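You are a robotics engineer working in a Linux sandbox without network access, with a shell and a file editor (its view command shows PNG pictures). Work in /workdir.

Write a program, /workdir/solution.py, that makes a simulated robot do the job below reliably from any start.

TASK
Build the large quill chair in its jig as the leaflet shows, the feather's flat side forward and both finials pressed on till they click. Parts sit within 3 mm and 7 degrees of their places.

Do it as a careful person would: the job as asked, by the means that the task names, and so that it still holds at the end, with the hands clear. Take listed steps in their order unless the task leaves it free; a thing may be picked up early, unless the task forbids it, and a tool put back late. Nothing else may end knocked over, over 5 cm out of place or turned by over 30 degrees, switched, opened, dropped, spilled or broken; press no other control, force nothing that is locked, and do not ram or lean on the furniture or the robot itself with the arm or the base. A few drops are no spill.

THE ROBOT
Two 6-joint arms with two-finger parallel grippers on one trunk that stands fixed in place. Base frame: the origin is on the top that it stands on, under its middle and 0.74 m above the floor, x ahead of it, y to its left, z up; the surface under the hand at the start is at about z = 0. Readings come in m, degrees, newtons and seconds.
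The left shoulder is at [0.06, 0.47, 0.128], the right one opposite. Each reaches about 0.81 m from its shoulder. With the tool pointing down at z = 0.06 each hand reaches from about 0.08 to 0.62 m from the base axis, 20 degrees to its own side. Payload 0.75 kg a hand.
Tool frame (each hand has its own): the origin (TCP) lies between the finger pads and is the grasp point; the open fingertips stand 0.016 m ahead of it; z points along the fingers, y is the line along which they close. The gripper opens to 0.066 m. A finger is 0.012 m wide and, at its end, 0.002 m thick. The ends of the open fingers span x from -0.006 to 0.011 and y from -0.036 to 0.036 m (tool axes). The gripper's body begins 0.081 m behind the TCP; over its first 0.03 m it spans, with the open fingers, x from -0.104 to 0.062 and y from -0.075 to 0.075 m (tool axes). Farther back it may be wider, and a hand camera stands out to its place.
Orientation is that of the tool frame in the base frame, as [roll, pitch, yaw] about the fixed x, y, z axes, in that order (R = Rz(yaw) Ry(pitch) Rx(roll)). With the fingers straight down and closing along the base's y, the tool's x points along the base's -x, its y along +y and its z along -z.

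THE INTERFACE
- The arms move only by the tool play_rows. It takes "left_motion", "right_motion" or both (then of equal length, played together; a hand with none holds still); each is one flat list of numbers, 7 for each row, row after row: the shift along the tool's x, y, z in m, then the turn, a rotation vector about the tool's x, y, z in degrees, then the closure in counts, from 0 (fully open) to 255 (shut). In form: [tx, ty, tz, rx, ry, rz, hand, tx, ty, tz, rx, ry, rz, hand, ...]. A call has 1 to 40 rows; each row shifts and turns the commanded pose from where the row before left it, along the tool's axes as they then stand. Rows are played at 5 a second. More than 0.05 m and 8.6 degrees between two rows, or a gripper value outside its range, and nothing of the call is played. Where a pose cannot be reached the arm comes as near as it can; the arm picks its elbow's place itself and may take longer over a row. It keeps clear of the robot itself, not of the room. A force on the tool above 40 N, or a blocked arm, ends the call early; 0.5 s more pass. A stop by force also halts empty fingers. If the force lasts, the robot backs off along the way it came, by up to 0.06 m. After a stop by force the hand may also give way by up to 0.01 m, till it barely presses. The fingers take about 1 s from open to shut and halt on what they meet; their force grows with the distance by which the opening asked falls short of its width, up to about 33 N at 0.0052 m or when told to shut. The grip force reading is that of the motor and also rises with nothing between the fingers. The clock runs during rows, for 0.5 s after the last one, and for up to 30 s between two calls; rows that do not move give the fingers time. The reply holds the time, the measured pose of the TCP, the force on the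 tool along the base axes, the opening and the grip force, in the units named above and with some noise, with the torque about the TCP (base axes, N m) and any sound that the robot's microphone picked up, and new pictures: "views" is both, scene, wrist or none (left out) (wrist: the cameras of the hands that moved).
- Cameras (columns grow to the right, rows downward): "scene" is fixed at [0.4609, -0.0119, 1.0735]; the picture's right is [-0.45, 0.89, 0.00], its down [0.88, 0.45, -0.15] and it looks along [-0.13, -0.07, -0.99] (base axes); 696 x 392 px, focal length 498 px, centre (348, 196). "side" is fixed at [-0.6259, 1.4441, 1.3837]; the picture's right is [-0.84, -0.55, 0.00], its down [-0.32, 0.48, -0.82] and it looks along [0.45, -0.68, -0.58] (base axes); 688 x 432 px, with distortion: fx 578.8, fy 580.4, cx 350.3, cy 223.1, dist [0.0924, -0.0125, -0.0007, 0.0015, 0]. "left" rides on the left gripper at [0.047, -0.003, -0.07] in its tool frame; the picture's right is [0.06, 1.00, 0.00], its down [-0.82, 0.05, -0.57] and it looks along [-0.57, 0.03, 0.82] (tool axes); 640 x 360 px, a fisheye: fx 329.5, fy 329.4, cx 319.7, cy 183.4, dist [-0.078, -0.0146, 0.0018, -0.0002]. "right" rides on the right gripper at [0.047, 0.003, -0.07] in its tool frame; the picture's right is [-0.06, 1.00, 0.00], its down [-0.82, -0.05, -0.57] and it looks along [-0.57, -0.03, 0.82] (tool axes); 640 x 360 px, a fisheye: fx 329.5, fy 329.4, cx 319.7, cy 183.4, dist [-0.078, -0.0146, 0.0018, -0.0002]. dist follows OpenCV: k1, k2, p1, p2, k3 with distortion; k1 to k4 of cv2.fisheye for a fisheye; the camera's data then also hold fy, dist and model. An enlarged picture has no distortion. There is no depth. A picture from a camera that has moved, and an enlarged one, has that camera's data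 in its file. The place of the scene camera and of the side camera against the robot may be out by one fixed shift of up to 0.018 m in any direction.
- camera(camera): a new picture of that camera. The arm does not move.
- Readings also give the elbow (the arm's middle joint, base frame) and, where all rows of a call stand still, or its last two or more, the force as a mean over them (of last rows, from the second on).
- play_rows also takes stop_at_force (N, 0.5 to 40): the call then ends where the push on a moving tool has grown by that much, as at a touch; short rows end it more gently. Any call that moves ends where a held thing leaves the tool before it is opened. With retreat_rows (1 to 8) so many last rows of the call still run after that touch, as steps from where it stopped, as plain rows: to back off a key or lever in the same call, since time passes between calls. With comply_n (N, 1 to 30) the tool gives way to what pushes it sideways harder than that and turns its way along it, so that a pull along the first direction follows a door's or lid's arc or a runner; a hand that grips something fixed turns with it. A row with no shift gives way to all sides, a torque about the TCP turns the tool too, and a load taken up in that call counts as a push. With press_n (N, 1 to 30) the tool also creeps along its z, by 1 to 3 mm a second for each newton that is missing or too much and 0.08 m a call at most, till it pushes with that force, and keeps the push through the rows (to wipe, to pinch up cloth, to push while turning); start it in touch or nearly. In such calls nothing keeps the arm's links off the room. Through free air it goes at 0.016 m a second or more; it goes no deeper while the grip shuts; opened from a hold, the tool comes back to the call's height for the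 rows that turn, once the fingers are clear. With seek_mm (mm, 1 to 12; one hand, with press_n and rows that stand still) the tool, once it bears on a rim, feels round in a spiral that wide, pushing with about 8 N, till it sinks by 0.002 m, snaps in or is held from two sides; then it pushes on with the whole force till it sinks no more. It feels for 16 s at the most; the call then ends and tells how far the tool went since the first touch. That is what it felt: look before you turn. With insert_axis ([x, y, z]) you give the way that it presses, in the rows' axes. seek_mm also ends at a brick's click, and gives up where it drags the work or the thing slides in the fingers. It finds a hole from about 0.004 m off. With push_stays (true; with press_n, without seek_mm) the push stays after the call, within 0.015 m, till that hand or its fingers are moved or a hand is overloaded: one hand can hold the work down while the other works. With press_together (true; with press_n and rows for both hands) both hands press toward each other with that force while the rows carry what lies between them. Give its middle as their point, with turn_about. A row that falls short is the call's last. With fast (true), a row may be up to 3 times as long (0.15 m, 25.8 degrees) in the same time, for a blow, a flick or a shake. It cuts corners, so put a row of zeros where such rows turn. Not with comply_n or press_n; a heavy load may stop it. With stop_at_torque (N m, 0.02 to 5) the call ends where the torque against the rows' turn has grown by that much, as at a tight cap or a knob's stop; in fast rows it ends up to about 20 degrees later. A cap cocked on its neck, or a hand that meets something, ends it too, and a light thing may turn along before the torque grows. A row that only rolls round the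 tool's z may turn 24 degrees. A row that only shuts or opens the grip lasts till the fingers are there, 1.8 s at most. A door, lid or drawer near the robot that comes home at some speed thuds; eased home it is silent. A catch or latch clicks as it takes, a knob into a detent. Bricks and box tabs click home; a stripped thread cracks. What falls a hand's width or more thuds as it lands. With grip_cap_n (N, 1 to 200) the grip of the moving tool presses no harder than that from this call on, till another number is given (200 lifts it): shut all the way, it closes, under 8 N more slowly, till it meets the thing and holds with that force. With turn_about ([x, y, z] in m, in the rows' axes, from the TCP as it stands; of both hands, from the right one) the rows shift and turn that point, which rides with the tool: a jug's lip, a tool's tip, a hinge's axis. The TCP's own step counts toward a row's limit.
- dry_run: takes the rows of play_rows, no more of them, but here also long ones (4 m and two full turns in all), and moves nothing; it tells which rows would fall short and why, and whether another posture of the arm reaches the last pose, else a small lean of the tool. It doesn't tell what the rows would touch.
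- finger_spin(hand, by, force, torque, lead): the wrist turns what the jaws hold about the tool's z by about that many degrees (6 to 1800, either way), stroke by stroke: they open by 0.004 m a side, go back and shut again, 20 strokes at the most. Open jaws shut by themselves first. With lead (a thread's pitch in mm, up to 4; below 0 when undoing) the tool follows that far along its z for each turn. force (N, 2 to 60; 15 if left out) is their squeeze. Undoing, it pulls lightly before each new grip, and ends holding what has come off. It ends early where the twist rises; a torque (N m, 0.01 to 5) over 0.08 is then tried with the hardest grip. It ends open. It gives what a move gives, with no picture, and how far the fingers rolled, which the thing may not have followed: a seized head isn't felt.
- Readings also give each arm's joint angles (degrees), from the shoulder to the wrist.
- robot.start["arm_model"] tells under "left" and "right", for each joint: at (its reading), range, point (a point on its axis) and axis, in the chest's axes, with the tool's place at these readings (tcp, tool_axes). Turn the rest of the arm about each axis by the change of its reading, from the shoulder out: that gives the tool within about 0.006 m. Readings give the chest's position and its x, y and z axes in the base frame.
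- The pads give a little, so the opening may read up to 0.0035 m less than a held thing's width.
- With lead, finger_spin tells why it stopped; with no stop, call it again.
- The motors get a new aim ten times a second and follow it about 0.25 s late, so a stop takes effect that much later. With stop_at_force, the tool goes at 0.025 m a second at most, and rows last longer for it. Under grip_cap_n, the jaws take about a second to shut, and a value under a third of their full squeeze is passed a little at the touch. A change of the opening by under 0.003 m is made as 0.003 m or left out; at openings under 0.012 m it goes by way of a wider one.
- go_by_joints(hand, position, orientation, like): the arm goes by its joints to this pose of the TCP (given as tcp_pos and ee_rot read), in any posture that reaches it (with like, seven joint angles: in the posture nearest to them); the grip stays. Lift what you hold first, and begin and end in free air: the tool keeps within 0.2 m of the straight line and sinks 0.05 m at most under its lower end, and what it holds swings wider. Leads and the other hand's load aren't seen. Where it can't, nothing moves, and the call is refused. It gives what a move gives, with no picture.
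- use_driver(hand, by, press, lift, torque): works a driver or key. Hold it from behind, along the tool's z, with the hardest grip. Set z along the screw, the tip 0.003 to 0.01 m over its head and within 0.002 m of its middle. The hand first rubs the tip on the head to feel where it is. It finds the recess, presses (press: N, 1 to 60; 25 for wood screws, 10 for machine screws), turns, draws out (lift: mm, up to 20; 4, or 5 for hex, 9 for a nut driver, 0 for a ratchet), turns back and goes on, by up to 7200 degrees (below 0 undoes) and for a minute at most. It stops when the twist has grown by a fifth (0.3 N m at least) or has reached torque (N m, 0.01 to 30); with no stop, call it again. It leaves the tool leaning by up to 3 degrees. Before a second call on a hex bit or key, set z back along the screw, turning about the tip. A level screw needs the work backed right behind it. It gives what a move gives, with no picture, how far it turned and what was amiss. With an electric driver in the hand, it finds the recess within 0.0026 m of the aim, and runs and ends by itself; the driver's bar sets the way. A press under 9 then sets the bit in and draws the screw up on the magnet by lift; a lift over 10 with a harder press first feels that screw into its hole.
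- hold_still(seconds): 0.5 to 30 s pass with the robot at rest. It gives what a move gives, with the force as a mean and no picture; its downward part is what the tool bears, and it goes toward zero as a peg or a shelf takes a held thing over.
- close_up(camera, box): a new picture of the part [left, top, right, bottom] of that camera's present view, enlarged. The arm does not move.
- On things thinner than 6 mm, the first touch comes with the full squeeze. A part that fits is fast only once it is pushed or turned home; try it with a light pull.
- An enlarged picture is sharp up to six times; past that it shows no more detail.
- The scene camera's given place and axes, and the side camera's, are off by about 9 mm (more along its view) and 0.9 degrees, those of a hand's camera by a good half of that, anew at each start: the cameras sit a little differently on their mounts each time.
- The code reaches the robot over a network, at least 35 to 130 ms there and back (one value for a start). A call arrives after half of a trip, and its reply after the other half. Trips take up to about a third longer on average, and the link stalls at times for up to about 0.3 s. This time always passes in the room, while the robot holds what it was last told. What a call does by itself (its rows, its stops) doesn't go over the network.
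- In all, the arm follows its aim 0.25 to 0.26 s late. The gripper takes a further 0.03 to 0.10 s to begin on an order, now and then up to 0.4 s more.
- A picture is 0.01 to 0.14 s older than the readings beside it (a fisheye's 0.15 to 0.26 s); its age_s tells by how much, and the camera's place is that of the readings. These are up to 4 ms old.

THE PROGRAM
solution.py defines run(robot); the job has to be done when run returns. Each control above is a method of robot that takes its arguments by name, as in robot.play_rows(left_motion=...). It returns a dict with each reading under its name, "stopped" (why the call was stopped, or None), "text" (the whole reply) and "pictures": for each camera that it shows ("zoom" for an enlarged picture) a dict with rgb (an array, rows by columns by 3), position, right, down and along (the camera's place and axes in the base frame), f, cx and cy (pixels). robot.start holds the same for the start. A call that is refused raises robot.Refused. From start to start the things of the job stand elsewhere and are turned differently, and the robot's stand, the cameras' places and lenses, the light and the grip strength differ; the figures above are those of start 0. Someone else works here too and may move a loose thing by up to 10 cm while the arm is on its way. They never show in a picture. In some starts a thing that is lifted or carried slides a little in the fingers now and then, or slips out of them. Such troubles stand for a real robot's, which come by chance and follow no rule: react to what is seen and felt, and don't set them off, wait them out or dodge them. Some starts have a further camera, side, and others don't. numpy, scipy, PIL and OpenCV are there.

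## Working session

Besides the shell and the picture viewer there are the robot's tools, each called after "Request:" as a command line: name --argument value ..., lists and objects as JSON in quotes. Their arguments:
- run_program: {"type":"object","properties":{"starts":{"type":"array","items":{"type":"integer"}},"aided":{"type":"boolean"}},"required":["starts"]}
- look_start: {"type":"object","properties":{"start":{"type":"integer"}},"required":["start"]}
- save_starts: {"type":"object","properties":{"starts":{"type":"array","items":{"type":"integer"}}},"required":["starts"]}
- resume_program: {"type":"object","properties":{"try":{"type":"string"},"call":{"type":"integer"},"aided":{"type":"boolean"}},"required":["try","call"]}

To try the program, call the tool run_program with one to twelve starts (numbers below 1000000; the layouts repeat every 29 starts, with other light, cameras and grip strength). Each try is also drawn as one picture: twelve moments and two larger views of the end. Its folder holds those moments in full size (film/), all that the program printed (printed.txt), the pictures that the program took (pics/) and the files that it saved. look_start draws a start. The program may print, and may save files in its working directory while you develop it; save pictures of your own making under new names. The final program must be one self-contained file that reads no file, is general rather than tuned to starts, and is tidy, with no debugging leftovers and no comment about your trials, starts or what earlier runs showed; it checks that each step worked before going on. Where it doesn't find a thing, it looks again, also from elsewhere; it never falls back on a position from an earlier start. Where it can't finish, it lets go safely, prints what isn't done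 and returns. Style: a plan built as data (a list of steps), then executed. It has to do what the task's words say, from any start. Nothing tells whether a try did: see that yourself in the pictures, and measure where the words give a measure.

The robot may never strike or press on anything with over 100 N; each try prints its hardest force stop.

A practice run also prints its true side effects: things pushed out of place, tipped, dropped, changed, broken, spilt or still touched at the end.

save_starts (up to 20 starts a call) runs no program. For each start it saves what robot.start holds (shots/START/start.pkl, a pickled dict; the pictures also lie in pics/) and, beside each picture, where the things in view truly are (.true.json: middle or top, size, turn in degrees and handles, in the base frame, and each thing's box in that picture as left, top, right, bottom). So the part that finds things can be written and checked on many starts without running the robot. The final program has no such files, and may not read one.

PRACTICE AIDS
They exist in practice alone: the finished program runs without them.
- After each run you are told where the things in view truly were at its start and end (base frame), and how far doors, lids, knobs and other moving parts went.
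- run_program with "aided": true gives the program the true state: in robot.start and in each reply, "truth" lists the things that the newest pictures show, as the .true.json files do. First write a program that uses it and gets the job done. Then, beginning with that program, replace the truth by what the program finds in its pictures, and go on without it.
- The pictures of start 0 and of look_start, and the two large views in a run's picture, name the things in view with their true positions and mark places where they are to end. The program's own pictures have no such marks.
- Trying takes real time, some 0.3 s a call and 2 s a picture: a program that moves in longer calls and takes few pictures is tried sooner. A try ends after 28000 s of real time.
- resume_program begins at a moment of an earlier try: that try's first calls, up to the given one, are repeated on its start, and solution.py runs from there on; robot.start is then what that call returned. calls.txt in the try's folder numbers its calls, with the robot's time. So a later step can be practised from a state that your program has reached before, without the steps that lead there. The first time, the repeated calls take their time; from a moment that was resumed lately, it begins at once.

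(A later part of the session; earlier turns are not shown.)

```bash
cd /workdir/dev; sed -n 480,530p p6_job.py; cat p5_bench.py
```

```text
    def slides_home(self):
        while self.now > self.bottom + 20:
            before = self.now
            self.creep(before - 16)
            if self.now > before - 9:
                self.press(self.now, 6)
                self.look()
                if self.now > before - 6:
                    return False
        if self.bottom > self.step.home:
            self.creep(self.bottom + 2)
            return True
        for force in self.step.forces:
            self.press(max(self.bottom, self.now - 2) if self.step.clicks else self.bottom, force, 1.2 / force, 2.5)
            self.look()
            if self.arm.snapped if self.step.clicks else self.now < self.bottom + 2.2:
                return True
        return self.step.clicks

    def run(self):
        arm, gates = self.arm, self.step.gates
        arm.snapped, passed = False, sum(self.now < gate - 3.2 for gate in gates)
        if norm((arm.camera() @ self.part.pose - self.place(self.now))[:2, 3]) > 15:
            self.builder.travel(arm, arm.reach(self.tool(gates[0] + 24)))
            self.creep(gates[0] + 15, free=True)
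            passed = 0
        elif not passed:
            self.creep(gates[0] + 9)
        for attempt in range(1, 13):
            for gate in gates[passed:]:
                if not passed:
                    self.look(touching=False)
                aside = 0.8 if self.part.name == "pad" else 1.3
                arm.settle(self.tool(min(self.now, gate + 5) if passed else gate + 5), self.foot(), aside, 2.5)
                self.now = self.height(arm.camera())
                if not self.passes(gate):
                    break
                passed += 1
            if passed == len(gates) and self.slides_home():
                self.part.mounted, self.part.clicked = True, self.part.clicked or arm.snapped
                return self.builder.let_go(arm, self.place(self.step.home))
            passed = 0 if attempt % 3 == 0 else min(passed, len(gates) - 1)
            self.creep(max(self.now + 4, gates[passed] + 9))
        raise Trouble(f"the {self.part.name} does not go in")


# ---------------------------------------------------------------- the bench: what is where

# Where each hand's camera looks at first: x, y on its own side, distance, turn and lean.
SURVEY = [(0, 130, 300, 20, 0), (-40, 320, 280, 0, -20), (130, 320, 280, -15, -20), (90, 60, 280, 20, -15),
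          (-20, 130, 190, -30, 25), (0, 180, 200, 60, 5)]


def find_mat(pictures):
    """The mat's pose in the robot's base frame, roughly, from the green area in the pictures."""
    cell = 5.0
    ground = grid(np.arange(0, 800, cell), np.arange(-750, 750, cell), [MAT])
    votes = np.zeros(len(ground), np.float32)
    for picture in pictures:
        view = View(picture)
        uv = view.project(apply(inv(view.given), ground))
        r, g, b = sample(view.smooth, uv[:, None])[:, 0].T + 4
        bright = view.inside(uv) & (r + g + b > np.median(view.grey))
        votes += bright * ((g > 1.06 * r) * (g < 1.75 * r) * 1.0 - 0.6 * (r > 1.15 * g) * (g > 1.2 * b))
    best = (-np.inf,)
    for yaw in np.arange(-20, 21, 1.0) * DEG:
        x, y, _ = np.abs(grid(*[np.arange(-90, 91) * cell] * 2, [0]) @ rot(Z, yaw)).T
        sheet = ((x < 160) & (y < 400)).reshape(181, 181).astype(np.float32)
        score = cv2.filter2D(votes.reshape(160, 300), -1, sheet, borderType=cv2.BORDER_CONSTANT).ravel()
        score[np.abs(ground[:, 1]) > 300] = -np.inf
        best = max(best, (score.max(), yaw, score.argmax()))
    return flat(*ground[best[2], :2], 0, best[1])


def pointing(point, heading=0.0, lean=0.0):
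    """A tool pose whose fingers lean from straight down toward a heading, the camera below them."""
    return pose(point, rot(Z, heading) @ rot(Y, -lean) @ np.diag([-1.0, 1, -1]))


@functools.lru_cache(None)
def hand_balls(width):
    """Balls (centres and radii, in the tool's frame) that cover the hand with a margin."""
    balls = []
    for back in (0, 3, 6, 10, 14, 19, 24, 30, 36, 43, 50, 57, 64):
        a, b, c, d = np.array(finger_section(back))
        ring = np.vstack([np.linspace(a, c, 3 + back // 12), np.linspace(b, d, 3 + back // 12)])
        balls += [np.c_[side, np.full(len(ring), 0.8 + 0.06 * back)] for side in both_fingers(ring, width)]
    for xs, ys, zs, radius in (((-28, -14, 0, 14, 28), np.linspace(-68, 68, 11), (-88, -104), 13),
                               ((-97, -80, -63, -46), (-21, -7, 7, 21), (-88, -104), 13),
                               ((-85, -55), (0,), (-125,), 30), ((48,), (-8, 8), (-72, -90), 19),
                               ((0,), (0,), (-140, -170, -200), 45)):
        points = grid(xs, ys, zs)
        balls.append(np.c_[points, np.full(len(points), radius)])
    for side in both_fingers(grid((-18, 1, 20), (14, 28), (-55, -70)), width):
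        balls.append(np.c_[side, np.full(len(side), 11)])
    return np.vstack(balls)


class Bench:
    """The arms, the believed poses of all things, and looking and travelling among them."""

    SLACK = spread((0.1, 0.1, 0.03), 0.2)

    def __init__(self, robot):
        self.robot = robot
        self.arms = [Arm(robot, "left"), Arm(robot, "right")]
        self.mat = Body("mat", board_shape(), np.eye(4))
        self.room = Body("room", room_shape(), np.eye(4))
        self.jig = Part("jig", flat(-35, 0, MAT), spread((1.5, 1.5, 0.05), (0.05, 0.05, 1)))
        racked = ([("leg", 95, y, MAT) for y in (300, 252, 204, 156)]
                  + [("post", 105, -156, 13), ("post", 105, -268, 13), ("feather", 105, -212, 13)])
        self.parts = [Part(kind, flat(*at), spread(0.3, 0.5)) for kind, *at in racked]
        self.album = []
        self.parts += [Part(kind) for kind in ("stretcher", "seat", "pad", "rail", "crest", "finial", "finial")]

    def standing(self):
        """The parts whose places are known and which no hand holds."""
        return [p for p in [self.jig] + self.parts if p.pose is not None and not p.rides]

    # ------------------------------------------------------------ moving among things

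    def clearance(self, arm, tool, width, load=None, ignore=()):
        """The least distance from the hand, and from a load's points in its frame, to anything else."""
        balls = hand_balls(2 * round(width / 2))
        if load is not None:
            balls = np.vstack([balls, np.c_[load, np.ones(len(load))]])
        points, radii = apply(tool, balls[:, :3]), balls[:, 3]
        least = self.room.shape.gap(points[::2] if points[:, 2].min() > 60 else points)
        least = (least - (radii[::2] if points[:, 2].min() > 60 else radii)).min()
        low = points[:, 2] - radii < 60
        if low.any():
            least = min(least, (self.mat.shape.gap(points[low]) - radii[low]).min())
        for part in self.standing():
            near = np.linalg.norm(points - part.centre(), axis=1) - radii < part.radius + min(least, 30)
            if near.any() and part not in ignore:
                least = min(least, (part.shape.gap(apply(inv(part.pose), points[near])) - radii[near]).min())
        return least

    def way(self, arm, goal, margin, guesses):
        """Joint angles that lead to the goal with a margin from everything (less near the ends), or None."""
        load = apply(arm.eye @ arm.held.pose, arm.held.hull) if arm.held else None

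        def room_at(q):
            tool = arm.tool(q)
            return tool[:3, 3], self.clearance(arm, tool, arm.width, load)

        def clear(a, b):
            count = 2 + int(np.abs(b - a) @ (550, 550, 450, 200, 220, 80) / min(14, margin + 2))
            for q in np.linspace(a, b, count)[np.argsort(np.abs(np.linspace(-1, 1, count)))]:
                at, room = room_at(q)
                if room < min([margin] + [r - 1.5 + 0.2 * max(0, norm(at - p) - 35) for p, r in ends]):
                    return False
            return True

        def ways_out(q):
            tool = arm.tool(q)
            ways = [arm.reach(lifted(tool, up)) for up in (50, 110, 190)] + [arm.reach(backed(tool, 70))]
            ways += [q - np.array([0, up, 0, 0, -up, 0]) * DEG for up in (12, 25, 40)]
            ways += list(q + RANDOM.normal((0, -22, 5, 0, 10, 0), (8, 10, 14, 10, 14, 10), (guesses, 6)) * DEG)
            return [q] + [w for w in ways if arm.allows(w) and clear(q, w)][:9]

        ends = [room_at(arm.q), room_at(goal)]
        if clear(arm.q, goal):
            return [goal]
        pairs = list(itertools.product(ways_out(arm.q), ways_out(goal)))
        pairs.sort(key=lambda p: norm(p[0] - arm.q) + norm(p[1] - p[0]) + norm(goal - p[1]))
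        tucked = np.array([(arm.q[0] + goal[0]) / 2, -0.45, 1.7, 0, 1.3, (arm.q[5] + goal[5]) / 2])
        for way in [[a, b] for a, b in pairs] + [[a, tucked, b] for a, b in pairs]:
            if all(clear(u, v) for u, v in zip(way, way[1:])):
                return way + [goal]
        return None

    def travel(self, arm, goal):
        """Go to the goal's joint angles by a clear way; the tighter it is, the slower."""
        if not arm.allows(goal):
            raise Trouble(f"the {arm.hand} arm does not reach")
        for margin, guesses, pace in ((16, 0, 30), (16, 25, 30), (9, 25, 14), (5, 25, 7)):
            way = self.way(arm, goal, margin, guesses)
            if way:
                return arm.follow(way, pace)
        raise Trouble(f"no clear way for the {arm.hand} arm")

    def rest_pose(self, arm):
        return arm.solve(pointing(arm.shoulder * (1, 0.95, 0) + (210, 0, 270), -0.1 * arm.side))

    def make_way(self, arm):
        """Send the other arm back to its own side."""
        for other in self.arms:
            if other is not arm and np.abs(other.q - self.rest_pose(other)).max() > 0.1:
                self.travel(other, self.rest_pose(other))

    def park(self):
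        for arm in self.arms:
            try:
                if arm.sights:
                    self.travel(arm, self.rest_pose(arm))
            except Trouble as trouble:
                print(f"Not parked: {trouble}.")

    def gaze(self, arm, point, distance, turn=0.0, lean=0.0):
        """Bring the camera to look at a point from a distance, near the given turn and lean; False if it can't."""
        out = apply(arm.stand, arm.shoulder)
        heading = np.arctan2(point[1] - out[1], point[0] - out[0]) + turn * DEG
        changes = sorted(grid((0, 25, -25, 50, -50, 90, -90), (0, 10, -10, 20, 30, 45), (0, 40, 90)),
                         key=lambda c: np.abs(c) @ (0.5, 1, 0.7))
        for more_turn, more_lean, back in changes:
            tool = pointing((0, 0, 0), heading + more_turn * DEG, (lean + more_lean) * DEG)
            camera = tool @ arm.eye
            tool[:3, 3] = point - camera[:3, 3] - (distance + back) * camera[:3, :3] @ unit((0, -0.22, 1))
            q = arm.reach(tool)
            if arm.allows(q) and strain(q) < 3 and self.clearance(arm, tool, 66) > 12:
                self.make_way(arm)
                self.travel(arm, q)
                if arm.closure:
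                    arm.grip(66)
                return True
        return False

    # ------------------------------------------------------------ looking

    def shoot(self, arm, spots=()):
        """A wide picture and enlarged ones of spots (point, radius)."""
        pictures = [arm.picture()]
        for point, radius in spots:
            c = apply(inv(arm.camera()), point)
            if c[2] > 20:
                pictures.append(arm.picture(c, int(np.clip(700 * radius / norm(c), 100, 260))))
        views = [View(picture) for picture in pictures]
        for view in views:
            block_fingers(view, arm.eye, arm.width)
        return views

    def look(self, arm, spots=(), doubted=(), touching=False):
        """Take pictures and learn from them where the hand is."""
        for _ in range(2):
            views = self.shoot(arm, spots)
            if self.register(arm, views, doubted, touching):
                break
        return views

    def in_sight(self, view, arm):
        things = []
        for part in self.standing():
            c = apply(inv(view.pose), part.centre())
            if c[2] > -part.radius and np.abs(c[:2]).max() < 0.8 * c[2] + 1.3 * part.radius:
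                things.append(part)
        return [self.mat] + things + ([arm.held] if arm.held else [])

    def register(self, arm, views, doubted=(), touching=False):
        """Fit the camera and all things in sight but the doubted ones; learn the arm's errors from it."""
        view = views[0]
        q = arm.solve(view.given @ inv(arm.mount))
        view.pose, j = arm.predict(q, True)
        view.cov = 2 * (j @ arm.error_cov @ j.T + arm.MISFIT) + touching * spread(2, 0.5)
        bodies = self.in_sight(view, arm)
        used = [b for b in bodies if b not in doubted and not b.rides]
        lost = len(arm.sights) < 5
        if lost:
            view.pose = self.lock_on(view, bodies, used, 0.1 if arm.sights else 0.3)
        guess, info = view.pose, np.linalg.inv(view.cov)
        before = [(part, part.pose, part.cov) for part in used[1:]]
        for part in used[1:]:
            part.cov = part.cov + self.SLACK
        fit(views, bodies, used, used[1:], (14, 9, 6, 4, 3, 2) if touching else (9, 6, 4, 3, 2))
        for part, place, cov in before:
            if part.seen < 15 or part.share() < 0.45:
                part.pose, part.cov = place, cov
        seen, matched = (sum(getattr(b, k) for b in used) for k in ("seen", "matched"))
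        if matched > (0.62 if lost else 0.4) * seen + 20:
            if not touching:
                arm.learn(q, view.pose, np.linalg.inv(view.cov) - info, info @ to_twist(inv(guess) @ view.pose))
                arm.last_sight = (q, to_twist(inv(arm.predict(q)) @ view.pose))
            return True
        for view in views:
            view.pose = arm.camera(q)
        return False

    def lock_on(self, view, bodies, used, angle):
        """The camera's pose while the arm's errors are still little known."""
        cov, best = view.cov, (0, view.pose)
        for shift in ((0, 0, 0), (0, 0, 0), (25, 0, 0), (-25, 0, 0), (0, 25, 0), (0, -25, 0)):
            view.pose = best[1] @ pose(shift)
            for place in [view.pose] + swivel(view, bodies, used, angle):
                view.pose, view.cov = place, spread(25, 4)
                fit([view], bodies, used, [], (14, 11, 8, 5, 3))
                share = sum(b.matched for b in used) / (sum(b.seen for b in used) + 50)
                best = max(best, (share, view.pose), key=lambda b: b[0])
            if best[0] > 0.72:
                break
            angle = 0.12
        view.cov = cov
        return best[1]

    def measure(self, arm, views, part, starts, cov, wide=False):
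        """Fit a part from each of several starting poses, the camera fixed; keep the best fit."""
        view, results = views[0], []
        place, certainty = view.pose, view.cov
        bodies = [b for b in self.in_sight(view, arm) if b is not part] + [part]
        for k, start in enumerate(starts):
            part.pose, part.cov, view.cov = start, cov, spread(0.01, 0.002)
            fit(views, bodies, [part], [part], (9, 6, 4, 3, 2) if k or wide else (6, 4, 3, 2))
            results.append((part.matched - 0.35 * part.seen + 3 * (k == 0), part.pose, part.cov, part.seen, part.matched))
            view.pose = place
        view.cov = certainty
        _, part.pose, part.cov, part.seen, part.matched = max(results, key=lambda r: r[0])
        return part.share()

    def likely(self, arm, view, part, moves, apart):
        """The part's pose, and those few of the moved poses that suit the picture best."""
        bodies = [b for b in self.in_sight(view, arm) if b is not part] + [part]
        p, t, _, _ = view.edges(part, bodies, 5)
        if len(p) < 8:
            return [part.pose]
        places = moves @ part.pose
        thin = slice(None, None, len(p) // 150 + 1)
        scores = rate(view, p[thin], t[thin], places if part.rides else inv(view.pose) @ places, 2)
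        where = (places @ np.c_[part.hull[[0, len(part.hull) // 2, -1]], np.ones(3)].T).reshape(len(places), -1)
        return [part.pose] + [places[k] for k in peaks(scores, where, apart, 3)]

    # ------------------------------------------------------------ finding loose parts

    def likeness(self, arm, view, part):
        """How much each pixel has the part's colour; the mat serves as the measure for the light."""
        r, g, b = cv2.split(np.log(cv2.blur(view.smooth, (3, 3)) + 4))
        tones = cv2.merge([r - g, g - b, (r + g + b) / 3])
        c = apply(inv(view.pose), grid(np.arange(-150, 151, 6.0), np.arange(-390, 391, 6.0), [MAT]))
        u, v = view.project(c[view.inside(view.project(c)) & (c[:, 2] > 20)]).astype(int).T
        mat = tones[v, u][view.blocked[v, u] == 0]
        if len(mat) > 500 or len(mat) > 50 and arm.white is None:
            arm.white = np.median(mat[mat[:, 0] <= np.percentile(mat[:, 0], 50)], 0)
        tone, leeway = part.colour
        like = np.exp(-0.5 * (((tones - arm.white - tone) / leeway) ** 2).sum(2)).astype(np.float32)
        taken = view.blocked.copy()
        solids = [grid(*box.T) for box in self.mat.shape.boxes[1:3]]
        solids += [apply(p.pose, p.hull) for p in self.in_sight(view, arm)[1:] if p is not part and not p.rides]
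        for points in solids:
            taken |= view.silhouette(apply(inv(view.pose), points))
        return np.where(taken, np.minimum(like, 0.2), like).astype(np.float32)

    def ground(self, part):
        """Points on which a loose part may lie."""
        ground = grid(np.arange(-300, 270, 3.0), np.arange(-560, 560, 3.0), [0])
        ground[(np.abs(ground[:, :2]) < (160, 400)).all(1), 2] = MAT
        ground = ground[self.room.shape.gap(ground + (0, 0, 14)) > -4]
        if part.name in ("stretcher", "seat", "rail", "crest"):
            battens = Shape()
            battens.boxes = self.mat.shape.boxes[3:]
            ground[battens.gap(ground) < 36, 2] = 16
        for other in self.standing():
            if other is not part:
                near = np.flatnonzero(np.linalg.norm(ground - other.centre(), axis=1) < other.radius + 30)
                taken = other.shape.gap(apply(inv(other.pose), ground[near] + (0, 0, 7))) < 6
                ground = np.delete(ground, near[taken], 0)
        return ground

    def spot(self, arm, views, part, ground):
        """Search the pictures of one look for a loose part; returns how well the best place fits, and that place."""
        view = views[0]
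        like, to_cam, found = self.likeness(arm, view, part), inv(view.pose), []
        padded = np.pad(like, 1, constant_values=0.2)

        def colour(points):
            u, v = np.moveaxis(np.clip(view.project(apply(to_cam, points)) + 1.5, 0, view.size + 1).astype(int), -1, 0)
            return padded[v, u].mean(-1)

        c = apply(to_cam, ground)
        ground = ground[view.inside(view.project(c), 5) & (c[:, 2] < 480) & (c[:, 2] > 30)]
        period = 2 * np.pi / (part.turns if part.turns < 24 else 1)
        for yaw in np.linspace(0, period, int(period * max(part.radius, 14) / 5), endpoint=False):
            lying = flat(0, 0, 0, yaw) @ part.rest
            cores, spots = apply(lying, part.cores), ground
            for count, least in ((4, 0.2), (24, 0.35)):
                spots = spots[colour(spots[:, None] + cores[:count]) > least]
            if not len(spots):
                continue
            places = np.tile(lying, (len(spots), 1, 1))
            places[:, :3, 3] += spots
            for count, keep in ((24, 100), (140, 5)):
                eye = inv(to_cam @ places[0])[:3, 3]
                p, t, _, start, ok = part.shape.outline(eye)
                thin = np.flatnonzero(ok)[::len(p) // (2 * count) + 1]
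                thin = thin[~part.shape.hides(start[thin], eye)]
                scores = rate(view, p[thin], t[thin], to_cam @ places, 3)
                scores += 0.15 * colour(part.cores @ places[:, :3, :3].transpose(0, 2, 1) + places[:, None, :3, 3])
                order = np.argsort(-scores)[:keep]
                places, scores = places[order], scores[order]
            found += zip(scores, places)
        if not found:
            return 0, None

        def judge(place):
            share = self.measure(arm, views, part, [place], self.lying_doubt(part), wide=True)
            points = apply(to_cam @ part.pose, part.hull)
            inner, size = view.silhouette(points), max(1, int(1.5 * view.f / max(points[:, 2].mean(), 30)))
            ring = cv2.dilate(inner, np.ones((6 * size + 1,) * 2)) > cv2.dilate(inner, np.ones((2 * size + 1,) * 2))
            contrast = colour(apply(part.pose, part.cores)) - 0.8 * like[ring].sum() / (ring.sum() + 1)
            return share * (1 - view.covered(points)) * min(1.0, 2 * max(contrast, 0)) ** 0.5, part.pose

        scores, places = np.array([f[0] for f in found]), np.array([f[1] for f in found])
        where, known = places[:, :3, :3] @ part.middle + places[:, :3, 3], (part.pose, part.cov)
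        best = max((judge(places[k]) for k in peaks(scores, where, 8, 3)), key=lambda b: b[0])
        if best[0] > 0.2:
            middle, count = pose(apply(best[1], part.middle)), {"seat": 4, "finial": 8}.get(part.name, 1)
            turned = [middle @ flat(0, 0, 0, 2 * np.pi * k / count) @ inv(middle) for k in range(count)]
            best = max([best] + [judge(judge(turn @ best[1])[1]) for turn in turned], key=lambda b: b[0])
        part.pose, part.cov = known
        return best

    def lying_doubt(self, part):
        if part.name in ("stretcher", "seat", "rail", "crest", "pad"):
            return spread((4, 4, 4), (4, 4, 6))
        return spread((1.0, 4, 4), (12, 2, 0.1))

    def survey(self):
        """Find the mat, learn each arm's errors and look over the kit."""
        for arm in self.arms:
            arm.jump(self.rest_pose(arm))
        overviews = [self.robot.camera(camera="scene")["pictures"]["scene"]]
        for arm in self.arms:
            pictures = []
            for y, turn in ((300, 0.6), (230, -0.5)):
                arm.follow([arm.solve(pointing((270, y * arm.side, 290), turn * arm.side, -0.2))])
                pictures.append(arm.picture())
            overviews += pictures
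            arm.eye, share = sight_fingers([View(p) for p in pictures], arm.mount, arm.width)
            if share < 0.4:
                raise Trouble(f"the {arm.hand} camera does not make out the fingers")
        stand = inv(find_mat(overviews))
        for arm in self.arms:
            arm.stand = stand
        for arm in self.arms:
            self.scan(arm, 0)
            if len(arm.sights) < 4:
                raise Trouble(f"the {arm.hand} camera does not make out the mat")

    def scan(self, arm, shift):
        """Look over the arm's side of the bench and put the pictures in the album."""
        failed = []
        for x, y, distance, turn, lean in SURVEY:
            point = np.array([x - 60 * shift, (y + 70 * shift) * arm.side, MAT])
            if self.gaze(arm, point, distance, (turn + 35 * shift) * arm.side, lean):
                view, = self.shoot(arm)
                if self.register(arm, [view]):
                    self.album.append((arm, view.picture, view.pose))
                else:
                    failed.append(view)
        self.album += [(arm, view.picture, view.pose) for view in failed if self.register(arm, [view])]


def strain(q):
    """How awkward a posture is."""
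    waist, _, elbow, roll, pitch, spin = q / DEG
    return ((roll / 70) ** 2 + (spin / 130) ** 2 + (max(0, 72 - elbow) / 22) ** 2 + (max(0, elbow - 140) / 25) ** 2
            + (max(0, 32 - pitch) / 14) ** 2 + (max(0, pitch - 105) / 14) ** 2)
```

```bash
cd /workdir/dev; cat p1_geom.py p2_arm.py
```

```text
import collections
import functools
import itertools

import cv2
import numpy as np
from scipy.spatial.transform import Rotation

DEG = np.pi / 180
X, Y, Z = np.eye(3)
RANDOM = np.random.default_rng(0)


# ---------------------------------------------------------------- poses (millimetres, radians)

def rot(axis, angle):
    x, y, z = axis
    k = np.array([[0, -z, y], [z, 0, -x], [-y, x, 0]])
    return np.eye(3) + np.sin(angle) * k + (1 - np.cos(angle)) * k @ k


def pose(p=(0, 0, 0), r=np.eye(3)):
    t = np.eye(4)
    t[:3, :3], t[:3, 3] = r, p
    return t


def flat(x, y, z, yaw=0.0):
    return pose((x, y, z), rot(Z, yaw))


def lifted(place, height):
    return pose((0, 0, height)) @ place


def backed(tool, distance):
    return tool @ pose((0, 0, -distance))


def inv(t):
    return pose(-t[:3, :3].T @ t[:3, 3], t[:3, :3].T)


def apply(t, points):
    return np.asarray(points, float) @ t[:3, :3].T + t[:3, 3]


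def turn_of(r):
    return Rotation.from_matrix(r).as_rotvec()


def from_twist(v):
    return pose(v[:3], Rotation.from_rotvec(v[3:]).as_matrix())


def to_twist(t):
    return np.r_[t[:3, 3], turn_of(t[:3, :3])]


def carry(t):
    """The matrix that turns a small move, given in the frame that t places, into one in the outer frame."""
    r = t[:3, :3]
    return np.block([[r, np.cross(t[:3, 3], r.T).T], [np.zeros((3, 3)), r]])


def camera_of(picture):
    u, _, vt = np.linalg.svd(np.array([picture[k] for k in ("right", "down", "along")], float).T)
    return pose(1000 * np.array(picture["position"]), u @ vt)


def unit(v):
    v = np.asarray(v, float)
    return v / np.maximum(np.linalg.norm(v, axis=-1, keepdims=True), 1e-9)


def norm(v):
    return float(np.linalg.norm(v))


def yaw_of(t):
    return np.arctan2(t[1, 0], t[0, 0])


def lean_of(t):
    return np.arccos(np.clip(t[2, 2], -1, 1))


def wrap(angle, period=2 * np.pi):
    return (angle + period / 2) % period - period / 2


def spread(shift, turn):
    """A diagonal covariance of a pose from deviations in mm and degrees."""
    return np.diag(np.r_[np.ones(3) * shift, np.ones(3) * turn * DEG] ** 2)


# ---------------------------------------------------------------- shapes

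class Shape:
    """The edges by which a thing is seen and the solids by which it hides or blocks others."""

    SKIN = 0.25

    def __init__(self, step=0.6):
        self.step = step
        self.samples = np.zeros((0, 13))
        self.boxes, self.rods, self.balls = [], [], []

    def _add(self, points, tangents, ridge=0, mouth=(0, 0, 0, 0, 0, 0)):
        extra = np.tile(np.r_[ridge, mouth], (len(points), 1))
        self.samples = np.vstack([self.samples, np.hstack([points, tangents, extra])])

    def line(self, a, b, ridge=0):
        a, b = np.array(a, float), np.array(b, float)
        n = max(2, int(norm(b - a) / self.step + 0.37))
        s = (np.arange(n)[:, None] + 0.5) / n
        self._add(a + s * (b - a), np.tile((b - a) / n, (n, 1)), ridge)

    def circle(self, centre, radius, **more):
        n = int(2 * np.pi * radius / self.step + 0.37)
        a = np.arange(n) * 2 * np.pi / n
        out = np.c_[np.cos(a), np.sin(a), 0 * a]
        self._add(np.array(centre) + radius * out, np.cross(Z, out) * 2 * np.pi * radius / n, **more)

    def hole(self, x, y, z, rim, bore, side=1):
        """A countersunk hole in a face at height z that looks up (side 1) or down (side -1)."""
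        self.circle((x, y, z), rim)
        self.circle((x, y, z - side * (rim - bore)), bore, mouth=(x, y, z, rim, side, 0))

    def frame(self, lo, hi):
        ends = np.array([lo, hi], float)
        for k in range(3):
            for i in (0, 1):
                for j in (0, 1):
                    a = np.zeros(3)
                    a[(k + 1) % 3], a[(k + 2) % 3] = ends[i, (k + 1) % 3], ends[j, (k + 2) % 3]
                    self.line(a + np.eye(3)[k] * lo[k], a + np.eye(3)[k] * hi[k])

    def box(self, lo, hi, edges=True):
        self.boxes.append(np.array([lo, hi], float))
        if edges:
            self.frame(lo, hi)

    def rod(self, a, b, radius, edges=True):
        self.rods.append((np.array(a, float), np.array(b, float), radius, edges))

    def drum(self, z0, z1, radius, rims=(0, 1), at=(0, 0)):
        self.rod((*at, z0), (*at, z1), radius)
        for k in rims:
            self.circle((*at, (z0, z1)[k]), radius)

    def outline(self, eye):
        """Edge points, their spacing vectors, line widths, and where their sight lines begin."""
        s = self.samples
        p, start, ok = s[:, :3], s[:, :3].copy(), np.ones(len(s), bool)
        sunk = s[:, 10] > 0
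        if sunk.any():
            m, ray = s[sunk], eye - p[sunk]
            k = (m[:, 9] - m[:, 2]) / (ray[:, 2] + 1e-9)
            start[sunk] = m[:, :3] + ray * k[:, None]
            ok[sunk] = (k > 0) & (np.linalg.norm(start[sunk] - m[:, 7:10], axis=1) < m[:, 10] - 0.2)
        parts = [(p, s[:, 3:6])]
        for a, b, radius, edges in self.rods:
            if edges:
                axis = unit(b - a)
                to = eye - a - axis * ((eye - a) @ axis)
                c = min(radius / max(norm(to), 1e-6), 1.0)
                n = max(2, int(norm(b - a) / self.step + 0.37))
                along = a + (np.arange(n)[:, None] + 0.5) / n * (b - a)
                for side in (1, -1):
                    out = unit(to) * c + side * np.sqrt(1 - c * c) * np.cross(axis, unit(to))
                    parts.append((along + radius * out, np.tile((b - a) / n, (n, 1))))
        for centre, radius in self.balls:
            to = unit(eye - centre)
            c = min(radius / norm(eye - centre), 1.0)
            u = unit(np.cross(to, (0.3, 0.5, 0.81)))
            a = np.arange(72)[:, None] * 5 * DEG
            out = np.cos(a) * u + np.sin(a) * np.cross(to, u)
            parts.append((centre + radius * (to * c + np.sqrt(1 - c * c) * out),
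                          np.cross(to, out) * radius * 5 * DEG))
        p, t = np.vstack([q[0] for q in parts]), np.vstack([q[1] for q in parts])
        more = len(p) - len(s)
        return (p, t, np.r_[s[:, 6], np.zeros(more)], np.vstack([start, p[len(s):]]),
                np.r_[ok, np.ones(more, bool)])

    def hides(self, points, eye, skin=SKIN):
        """Which of the sight lines from the points to the eye pass through a solid."""
        d = eye - points
        hit = np.zeros(len(points), bool)
        for lo, hi in self.boxes:
            t0, t1 = (lo + skin - points) / (d + 1e-12), (hi - skin - points) / (d + 1e-12)
            hit |= np.maximum(np.minimum(t0, t1).max(1), 0) < np.minimum(np.maximum(t0, t1).min(1), 1)
        for a, b, radius, _ in self.rods:
            axis = unit(b - a)
            h, dh = (points - a) @ axis, d @ axis + 1e-12
            o, e = points - a - h[:, None] * axis, d - dh[:, None] * axis
            ee, oe = (e * e).sum(1) + 1e-12, (o * e).sum(1)
            root = np.sqrt(np.maximum(oe * oe - ee * ((o * o).sum(1) - (radius - skin) ** 2), 0))
            t0, t1 = (skin - h) / dh, (norm(b - a) - skin - h) / dh
            hit |= (np.maximum(np.maximum((-oe - root) / ee, np.minimum(t0, t1)), 0)
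                    < np.minimum(np.minimum((-oe + root) / ee, np.maximum(t0, t1)), 1))
        for centre, radius in self.balls:
            k = np.clip(((centre - points) * d).sum(1) / (d * d).sum(1), 0, 1)
            hit |= np.linalg.norm(points + k[:, None] * d - centre, axis=1) < radius - skin
        return hit

    def gap(self, points):
        """The distance of each point from the nearest solid, negative inside."""
        best = np.full(len(points), 1e3)
        for lo, hi in self.boxes:
            q = np.abs(points - (lo + hi) / 2) - (hi - lo) / 2
            best = np.minimum(best, np.linalg.norm(np.maximum(q, 0), axis=1) + np.minimum(q.max(1), 0))
        for a, b, radius, _ in self.rods:
            axis = unit(b - a)
            o = points - (a + b) / 2
            h = o @ axis
            q = np.c_[np.linalg.norm(o - h[:, None] * axis, axis=1) - radius, np.abs(h) - norm(b - a) / 2]
            best = np.minimum(best, np.linalg.norm(np.maximum(q, 0), axis=1) + np.minimum(q.max(1), 0))
        for centre, radius in self.balls:
            best = np.minimum(best, np.linalg.norm(points - centre, axis=1) - radius)
        return best


# ---------------------------------------------------------------- the arms

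class Trouble(Exception):
    """A step did not come off; it may be tried again."""


class Arm:
    """One arm: its chain, the errors of that chain as pictures reveal them, and its moves."""

    UPPER, FORE, HAND = np.array([59.55, 0, 300]), 300.0, 199.7
    FLANGE = np.array([[0, 0, 1.0], [0, 1, 0], [-1, 0, 0]])
    LOW, HIGH = np.array([[-170, -95, 24, -150, 12, -171], [170, 66, 174, 150, 122, 171]]) * DEG
    # Deviations of the errors: stand (6), joint zeros (6), sag per N m (6), camera mount (6).
    DOUBT = np.r_[25, 25, 5, 0.015, 0.015, 0.06, [0.04] * 6, 1e-6, 0.003, 0.003, 0.01, 0.01, 1e-6,
                  1, 1, 1, 0.008, 0.008, 0.008]
    MISFIT = spread(0.4, 0.08)
    # Per joint: its stiffness in N m per radian, how far it wiggles beyond its friction, and in which phase.
    STIFFNESS = np.array([43, 265, 240, 20, 110, 10.0])
    WIGGLE, PHASE = np.array([0.12, 0.1, 0.1, 0.17, 0.2, 0.15]) * DEG, np.array([0, 1, 3, 0, 1, 2]) * np.pi / 2

    def __init__(self, robot, hand):
        self.robot, self.hand = robot, hand
        start = robot.start
        self.shoulder = 1000 * (np.array(start["chest position"]) + start["arm_model"][hand]["point"][1])
        self.lens = start["pictures"][hand]
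        self.side = np.sign(self.shoulder[1])
        self.stand, self.errors, self.sights = np.eye(4), np.zeros(24), []
        self.error_cov, self.last_sight = np.diag(self.DOUBT ** 2), None
        self.closure, self.held, self.order, self.white = 0, None, None, None
        self.slack, self.creeps, self.snapped = np.zeros(6), 0, False
        self.lag, self.lag_cov = np.zeros((6, 2)), np.tile(np.diag([0.15, 0.08]) ** 2, (6, 1, 1))
        self.take(start)
        self.mount = inv(self.read) @ camera_of(self.lens)
        self.eye = self.mount

    def take(self, reply):
        turn = Rotation.from_euler("xyz", reply[self.hand + "_ee_rot"], degrees=True).as_matrix()
        self.read = pose(1000 * np.array(reply[self.hand + "_tcp_pos"]), turn)
        self.q = self.solve(self.read)
        self.width = 1000 * reply[self.hand + "_width"]
        self.reply = reply

    def call(self, control, **arguments):
        try:
            reply = getattr(self.robot, control)(**arguments)
        except self.robot.Refused as refusal:
            raise Trouble(f"the {self.hand} arm refused: {refusal}") from refusal
        self.snapped |= any(word in str(reply.get("heard")) for word in ("snap", "click"))
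        return reply

    def chain(self, q):
        """The tool's pose, the joints' axes and a point on each, in the robot's base frame."""
        waist = rot(Z, q[0])
        elbow = self.shoulder + waist @ rot(Y, q[1]) @ self.UPPER
        fore = waist @ rot(Y, q[1] + q[2] - np.pi / 2)
        wrist = elbow + fore[:, 0] * self.FORE
        rolled = fore @ rot(X, q[3])
        end = rolled @ rot(Y, q[4]) @ rot(X, q[5])
        axes = np.array([Z, waist[:, 1], waist[:, 1], fore[:, 0], rolled[:, 1], end[:, 0]])
        pivots = np.array([self.shoulder, self.shoulder, elbow, wrist, wrist, wrist])
        return pose(wrist + end[:, 0] * self.HAND, end @ self.FLANGE), axes, pivots

    def solve(self, tool):
        """The joint angles for a tool pose in the base frame; the arm is stretched if it is too far."""
        w = tool[:3, 3] - tool[:3, 2] * self.HAND - self.shoulder
        far, upper = norm(w), norm(self.UPPER)
        rise, waist = np.arctan2(w[2], np.hypot(w[0], w[1])), np.arctan2(w[1], w[0])
        a, b = (np.arccos(np.clip((u * u + far * far - v * v) / (2 * u * far), -1, 1))
                for u, v in ((upper, self.FORE), (self.FORE, upper)))
        lift = np.arctan2(self.UPPER[2], self.UPPER[0]) - rise - a
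        m = (rot(Z, waist) @ rot(Y, b - rise)).T @ tool[:3, :3] @ self.FLANGE.T
        return np.array([waist, lift, b - rise - lift + np.pi / 2, np.arctan2(m[1, 0], -m[2, 0]),
                         np.arccos(np.clip(m[0, 0], -1, 1)), np.arctan2(m[0, 1], m[0, 2])])

    def load(self, q):
        """The torque of the arm's weight on each joint, in N m."""
        tool, axes, p = self.chain(q)
        torque = np.zeros(6)
        for mass, centre, n in ((0.8, 0.3 * p[1] + 0.7 * p[2], 2), (0.75, 0.45 * p[2] + 0.55 * p[3], 3),
                                (0.85, p[3] + 90 * tool[:3, 2], 6)):
            arm = centre - p[:n]
            torque[:n] += 0.00981 * mass * (axes[:n, 1] * arm[:, 0] - axes[:n, 0] * arm[:, 1])
        return torque

    # ------------------------------------------------------------ where the hand truly is

    def predict(self, q, slopes=False):
        """The camera's pose in the mat's frame by the fitted errors, and how it changes with them."""
        e, load = self.errors, self.load(q)
        tool, axes, pivots = self.chain(q + e[6:12] + e[12:18] * load)
        camera = tool @ self.eye @ from_twist(e[18:])
        place = self.stand @ from_twist(e[:6]) @ camera
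        if not slopes:
            return place
        r = camera[:3, :3]
        joints = np.vstack([(np.cross(axes, camera[:3, 3] - pivots) @ r).T, (axes @ r).T])
        return place, np.hstack([carry(inv(camera)), joints, joints * load, np.eye(6)])

    def learn(self, q, place, info, pull):
        """Refit the errors with one more sight: a camera pose, its information and its gradient."""
        soften = np.linalg.inv(np.eye(6) + info @ self.MISFIT)
        self.sights.append((q, place, soften @ info, soften @ pull))
        for turn in range(4 if len(self.sights) < 8 else 1):
            h, g = np.diag(self.DOUBT ** -2.0), -self.errors / self.DOUBT ** 2
            for at, seen, weight, bias in self.sights[-70:] + self.sights[:-70][:12]:
                guess, j = self.predict(at, True)
                miss = to_twist(inv(guess) @ seen)
                trust = 1.0 if seen is place and not turn else 1 / (1 + miss @ weight @ miss / 30)
                h += trust * j.T @ weight @ j
                g += trust * j.T @ (weight @ miss + bias)
            self.errors = self.errors + np.linalg.solve(h, g)
        self.error_cov = np.linalg.inv(h)

    def camera(self, q=None):
        """The camera's pose; near the latest sight it includes what the fitted errors leave over."""
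        q = self.q if q is None else q
        place = self.predict(q)
        if self.last_sight is not None:
            at, rest = self.last_sight
            place = place @ from_twist(rest * np.exp(-np.sum((q - at) ** 2) / 0.25))
        return place

    def tool(self, q=None):
        return self.camera(q) @ inv(self.eye)

    def reach(self, tool, rounds=3):
        """The joint readings at which the tool truly has this pose in the mat's frame."""
        aim = inv(self.stand) @ tool
        for _ in range(rounds):
            q = self.solve(aim)
            aim = self.chain(q)[0] @ inv(self.tool(q)) @ tool
        return self.solve(aim)

    def reaches(self, *tools):
        return all(self.allows(self.reach(tool)) for tool in tools)

    def allows(self, q, margin=0.0):
        return (q > self.LOW - margin).all() and (q < self.HIGH + margin).all()

    # ------------------------------------------------------------ moving

    def lead(self, q, heading):
        """How far the order has to lie beyond q against weight, and against friction for joints on the move."""
        load = self.load(q)
        weight = np.array([0, -0.25 - 0.093 * load[1], -0.16 * load[2], 0, -0.1, 0])
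        friction = np.array([0.15, 0.55 + 0.043 * load[1], 0.13 * load[2], 0.15, 0.23, 0.18])
        return (weight + self.lag[:, 0] + heading * np.abs(friction + self.lag[:, 1])) * DEG

    def note_lag(self, q, heading, travelled):
        """Correct the leads by how far from q the joints that moved came to rest."""
        for j in np.flatnonzero(heading):
            far, h = min(1.0, travelled[j] / (10 * DEG)), np.array([1, heading[j]])
            cov = self.lag_cov[j] + np.diag([0.02 ** 2 + far * 0.06 ** 2, far * 0.02 ** 2])
            gain = cov @ h / (h @ cov @ h + 0.17 ** 2)
            self.lag[j] += gain * np.clip((q[j] - self.q[j]) / DEG, -0.7, 0.7)
            self.lag_cov[j] = cov - np.outer(gain, h @ cov)

    def jump(self, q):
        """Go by the robot's own planning, which also leaves the ordered pose known."""
        tool = self.chain(q)[0]
        self.take(self.call(
            "go_by_joints", hand=self.hand, position=(tool[:3, 3] / 1000).tolist(),
            orientation=Rotation.from_matrix(tool[:3, :3]).as_euler("xyz", degrees=True).tolist()))
        self.order = q

    def play(self, orders):
        """Play one row for each set of ordered joint angles."""
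        for i in range(0, len(orders), 40):
            tools = [self.chain(q)[0] for q in [self.order] + orders[i:i + 40]]
            steps = [to_twist(inv(a) @ b) for a, b in zip(tools, tools[1:])]
            rows = [float(v) for s in steps for v in (*s[:3] / 1000, *s[3:] / DEG, self.closure)]
            self.take(self.call("play_rows", **{self.hand + "_motion": rows}))
            self.order = orders[i:i + 40][-1]
            if self.reply["stopped"]:
                self.order = self.q + self.lead(self.q, 0)
                raise Trouble(f"the {self.hand} arm stopped: {self.reply['stopped']}")

    def follow(self, path, pace=30.0, free=True):
        """Bring the joint readings along a path, by at most pace mm a row. In free air the leads are learnt."""
        orders, at, heading = [self.order], self.q, np.zeros(6)
        for q in path:
            moves = np.abs(q - at) > 0.025 * DEG
            heading, at = np.where(moves, np.sign(q - at), heading), np.where(moves, q, at)
            orders.append(np.where(heading, q + self.lead(q, heading), self.order))
        travelled = np.abs(at - self.q)
        self.play(self.timed(orders, pace) + [orders[-1]] * 2 + [at + self.lead(at, 0)])
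        if free:
            self.note_lag(path[-1], heading, travelled)
        if travelled.max() > 8 * DEG:
            self.slack, self.creeps = np.zeros(6), 0

    def joints(self, start, goal, count):
        """Joint readings for so many steps along the straight line between two poses in the mat's frame."""
        shift, turn = (goal - start)[:3, 3], turn_of(goal[:3, :3] @ start[:3, :3].T)
        path = [self.reach(pose(start[:3, 3] + k * shift, Rotation.from_rotvec(k * turn).as_matrix() @ start[:3, :3]))
                for k in np.arange(1, count + 1) / count]
        if not all(self.allows(q, 3 * DEG) for q in path):
            raise Trouble(f"the {self.hand} arm does not reach")
        return path

    def glide(self, *goals, pace=20.0, free=True):
        """Move the tool along straight lines through poses in the mat's frame."""
        legs = zip((self.tool(),) + goals, goals)
        self.follow([q for a, b in legs for q in self.joints(a, b, 2 + int(norm((b - a)[:3, 3]) / 6))], pace, free)

    def wiggle(self, orders):
        """Play orders with a wiggle that dies away at the end; it frees the joints of their friction."""
        size, orders = self.lead(self.q, 1) - self.lead(self.q, 0) + self.WIGGLE, orders + orders[-1:] * 6
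        self.play([order + size * np.sin(k * np.pi / 2 + self.PHASE) * min(1, (len(orders) + 6 - k) / 12)
                   for k, order in enumerate(orders)] + orders[-1:])

    def line(self, goal, pace):
        """Orders for a short straight move from where the tool is."""
        start, lead = self.tool(), self.lead(self.q, 0) + self.slack
        return [q + lead for q in self.joints(start, goal, max(4, int(norm((goal - start)[:3, 3]) / pace)))]

    def creep(self, goal, pace=3.0, free=True):
        """Make a fine move. In free air, what the joints fall short by is made up for from then on."""
        self.wiggle(self.line(goal, pace))
        if free:
            self.creeps += 1
            self.slack += np.clip(self.reach(goal) - self.q, -DEG, DEG) * max(0.4, 1 / (self.creeps + 0.3))

    def settle(self, goal, point, aside, above):
        """Bring a point (tool's frame) to where it is at the goal, within so much aside and above or below."""
        for more in (1, 1, 1.15, 1.3):
            miss = apply(self.tool(), point) - apply(goal, point)
            if norm(miss[:2]) < aside * more and abs(miss[2]) < above * more:
                break
            self.creep(goal)

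    def press(self, goal, point, force, keep=1.0, pace=1.5):
        """Go to the goal and push the point (tool's frame) straight down with a force, of which a share is
        kept up. The joints are ordered on by what that force bends them, so it does not slant."""
        tool, axes, pivots = self.chain(self.reach(goal))
        levers = np.cross(axes, apply(tool, point) - pivots)[:, 2] / 1000
        bend = -levers / self.STIFFNESS
        bend *= max(force, min(1.8 * force, 0.0014 * force / -(bend @ levers)))
        orders = self.line(goal, pace)
        shares = np.r_[np.linspace(0, 1, 8 + int(force / 3))[1:], [1, 1, 1, (1 + keep) / 2, keep] if keep < 1 else []]
        self.wiggle(orders + [orders[-1] + share * bend for share in shares])

    def timed(self, orders, pace):
        """Rows along a line of orders that start and end gently."""
        fine = np.vstack([np.linspace(a, b, 2 + int(np.abs(b - a).max() / (3 * DEG)))[1:]
                          for a, b in zip(orders, orders[1:])])
        fine = np.vstack([orders[0], fine])
        tools = [self.chain(q)[0] for q in fine]
        steps = np.array([to_twist(inv(a) @ b) for a, b in zip(tools, tools[1:])])
        cost = np.maximum.reduce([np.linalg.norm(steps[:, :3], axis=1) / pace,
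                                  np.linalg.norm(steps[:, 3:], axis=1) / (min(7.5, 0.4 * pace) * DEG),
                                  np.abs(np.diff(fine, axis=0)).max(1) / (10 * DEG)])
        done = np.r_[0, np.cumsum(cost + 1e-9)]
        n = int(done[-1]) + (3 if done[-1] > 2 else 1)
        speed = np.minimum(1, 0.34 * np.minimum(np.arange(n) + 1, n - np.arange(n)))
        speed = speed if n > 4 else np.ones(n)
        marks = np.cumsum(speed) / speed.sum() * done[-1]
        return [np.array([np.interp(m, done, fine[:, j]) for j in range(6)]) for m in marks]

    def grip(self, opening):
        self.closure = int(np.clip(255 * (1 - opening / 66), 0, 255))
        self.play([self.order] * 3)

    def picture(self, point=None, size=360):
        """An undistorted picture of a square of the hand camera's view, round a point in the camera's frame."""
        lens, middle = self.lens, np.array([320.0, 180.0])
        if point is not None:
            angle = np.arctan2(np.hypot(*point[:2]), point[2])
            angle *= 1 + np.polyval(np.r_[lens["dist"][::-1], 0], angle ** 2)
            middle = np.array([lens["cx"], lens["cy"]]) + lens["f"] * angle * unit(point[:2])
        corner = np.clip(middle - size / 2, 0, np.array(lens["rgb"].shape[1::-1]) - size).astype(int)
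        box = [int(v) for v in (*corner, *(corner + size))]
        return self.call("close_up", camera=self.hand, box=box)["pictures"]["zoom"]
```

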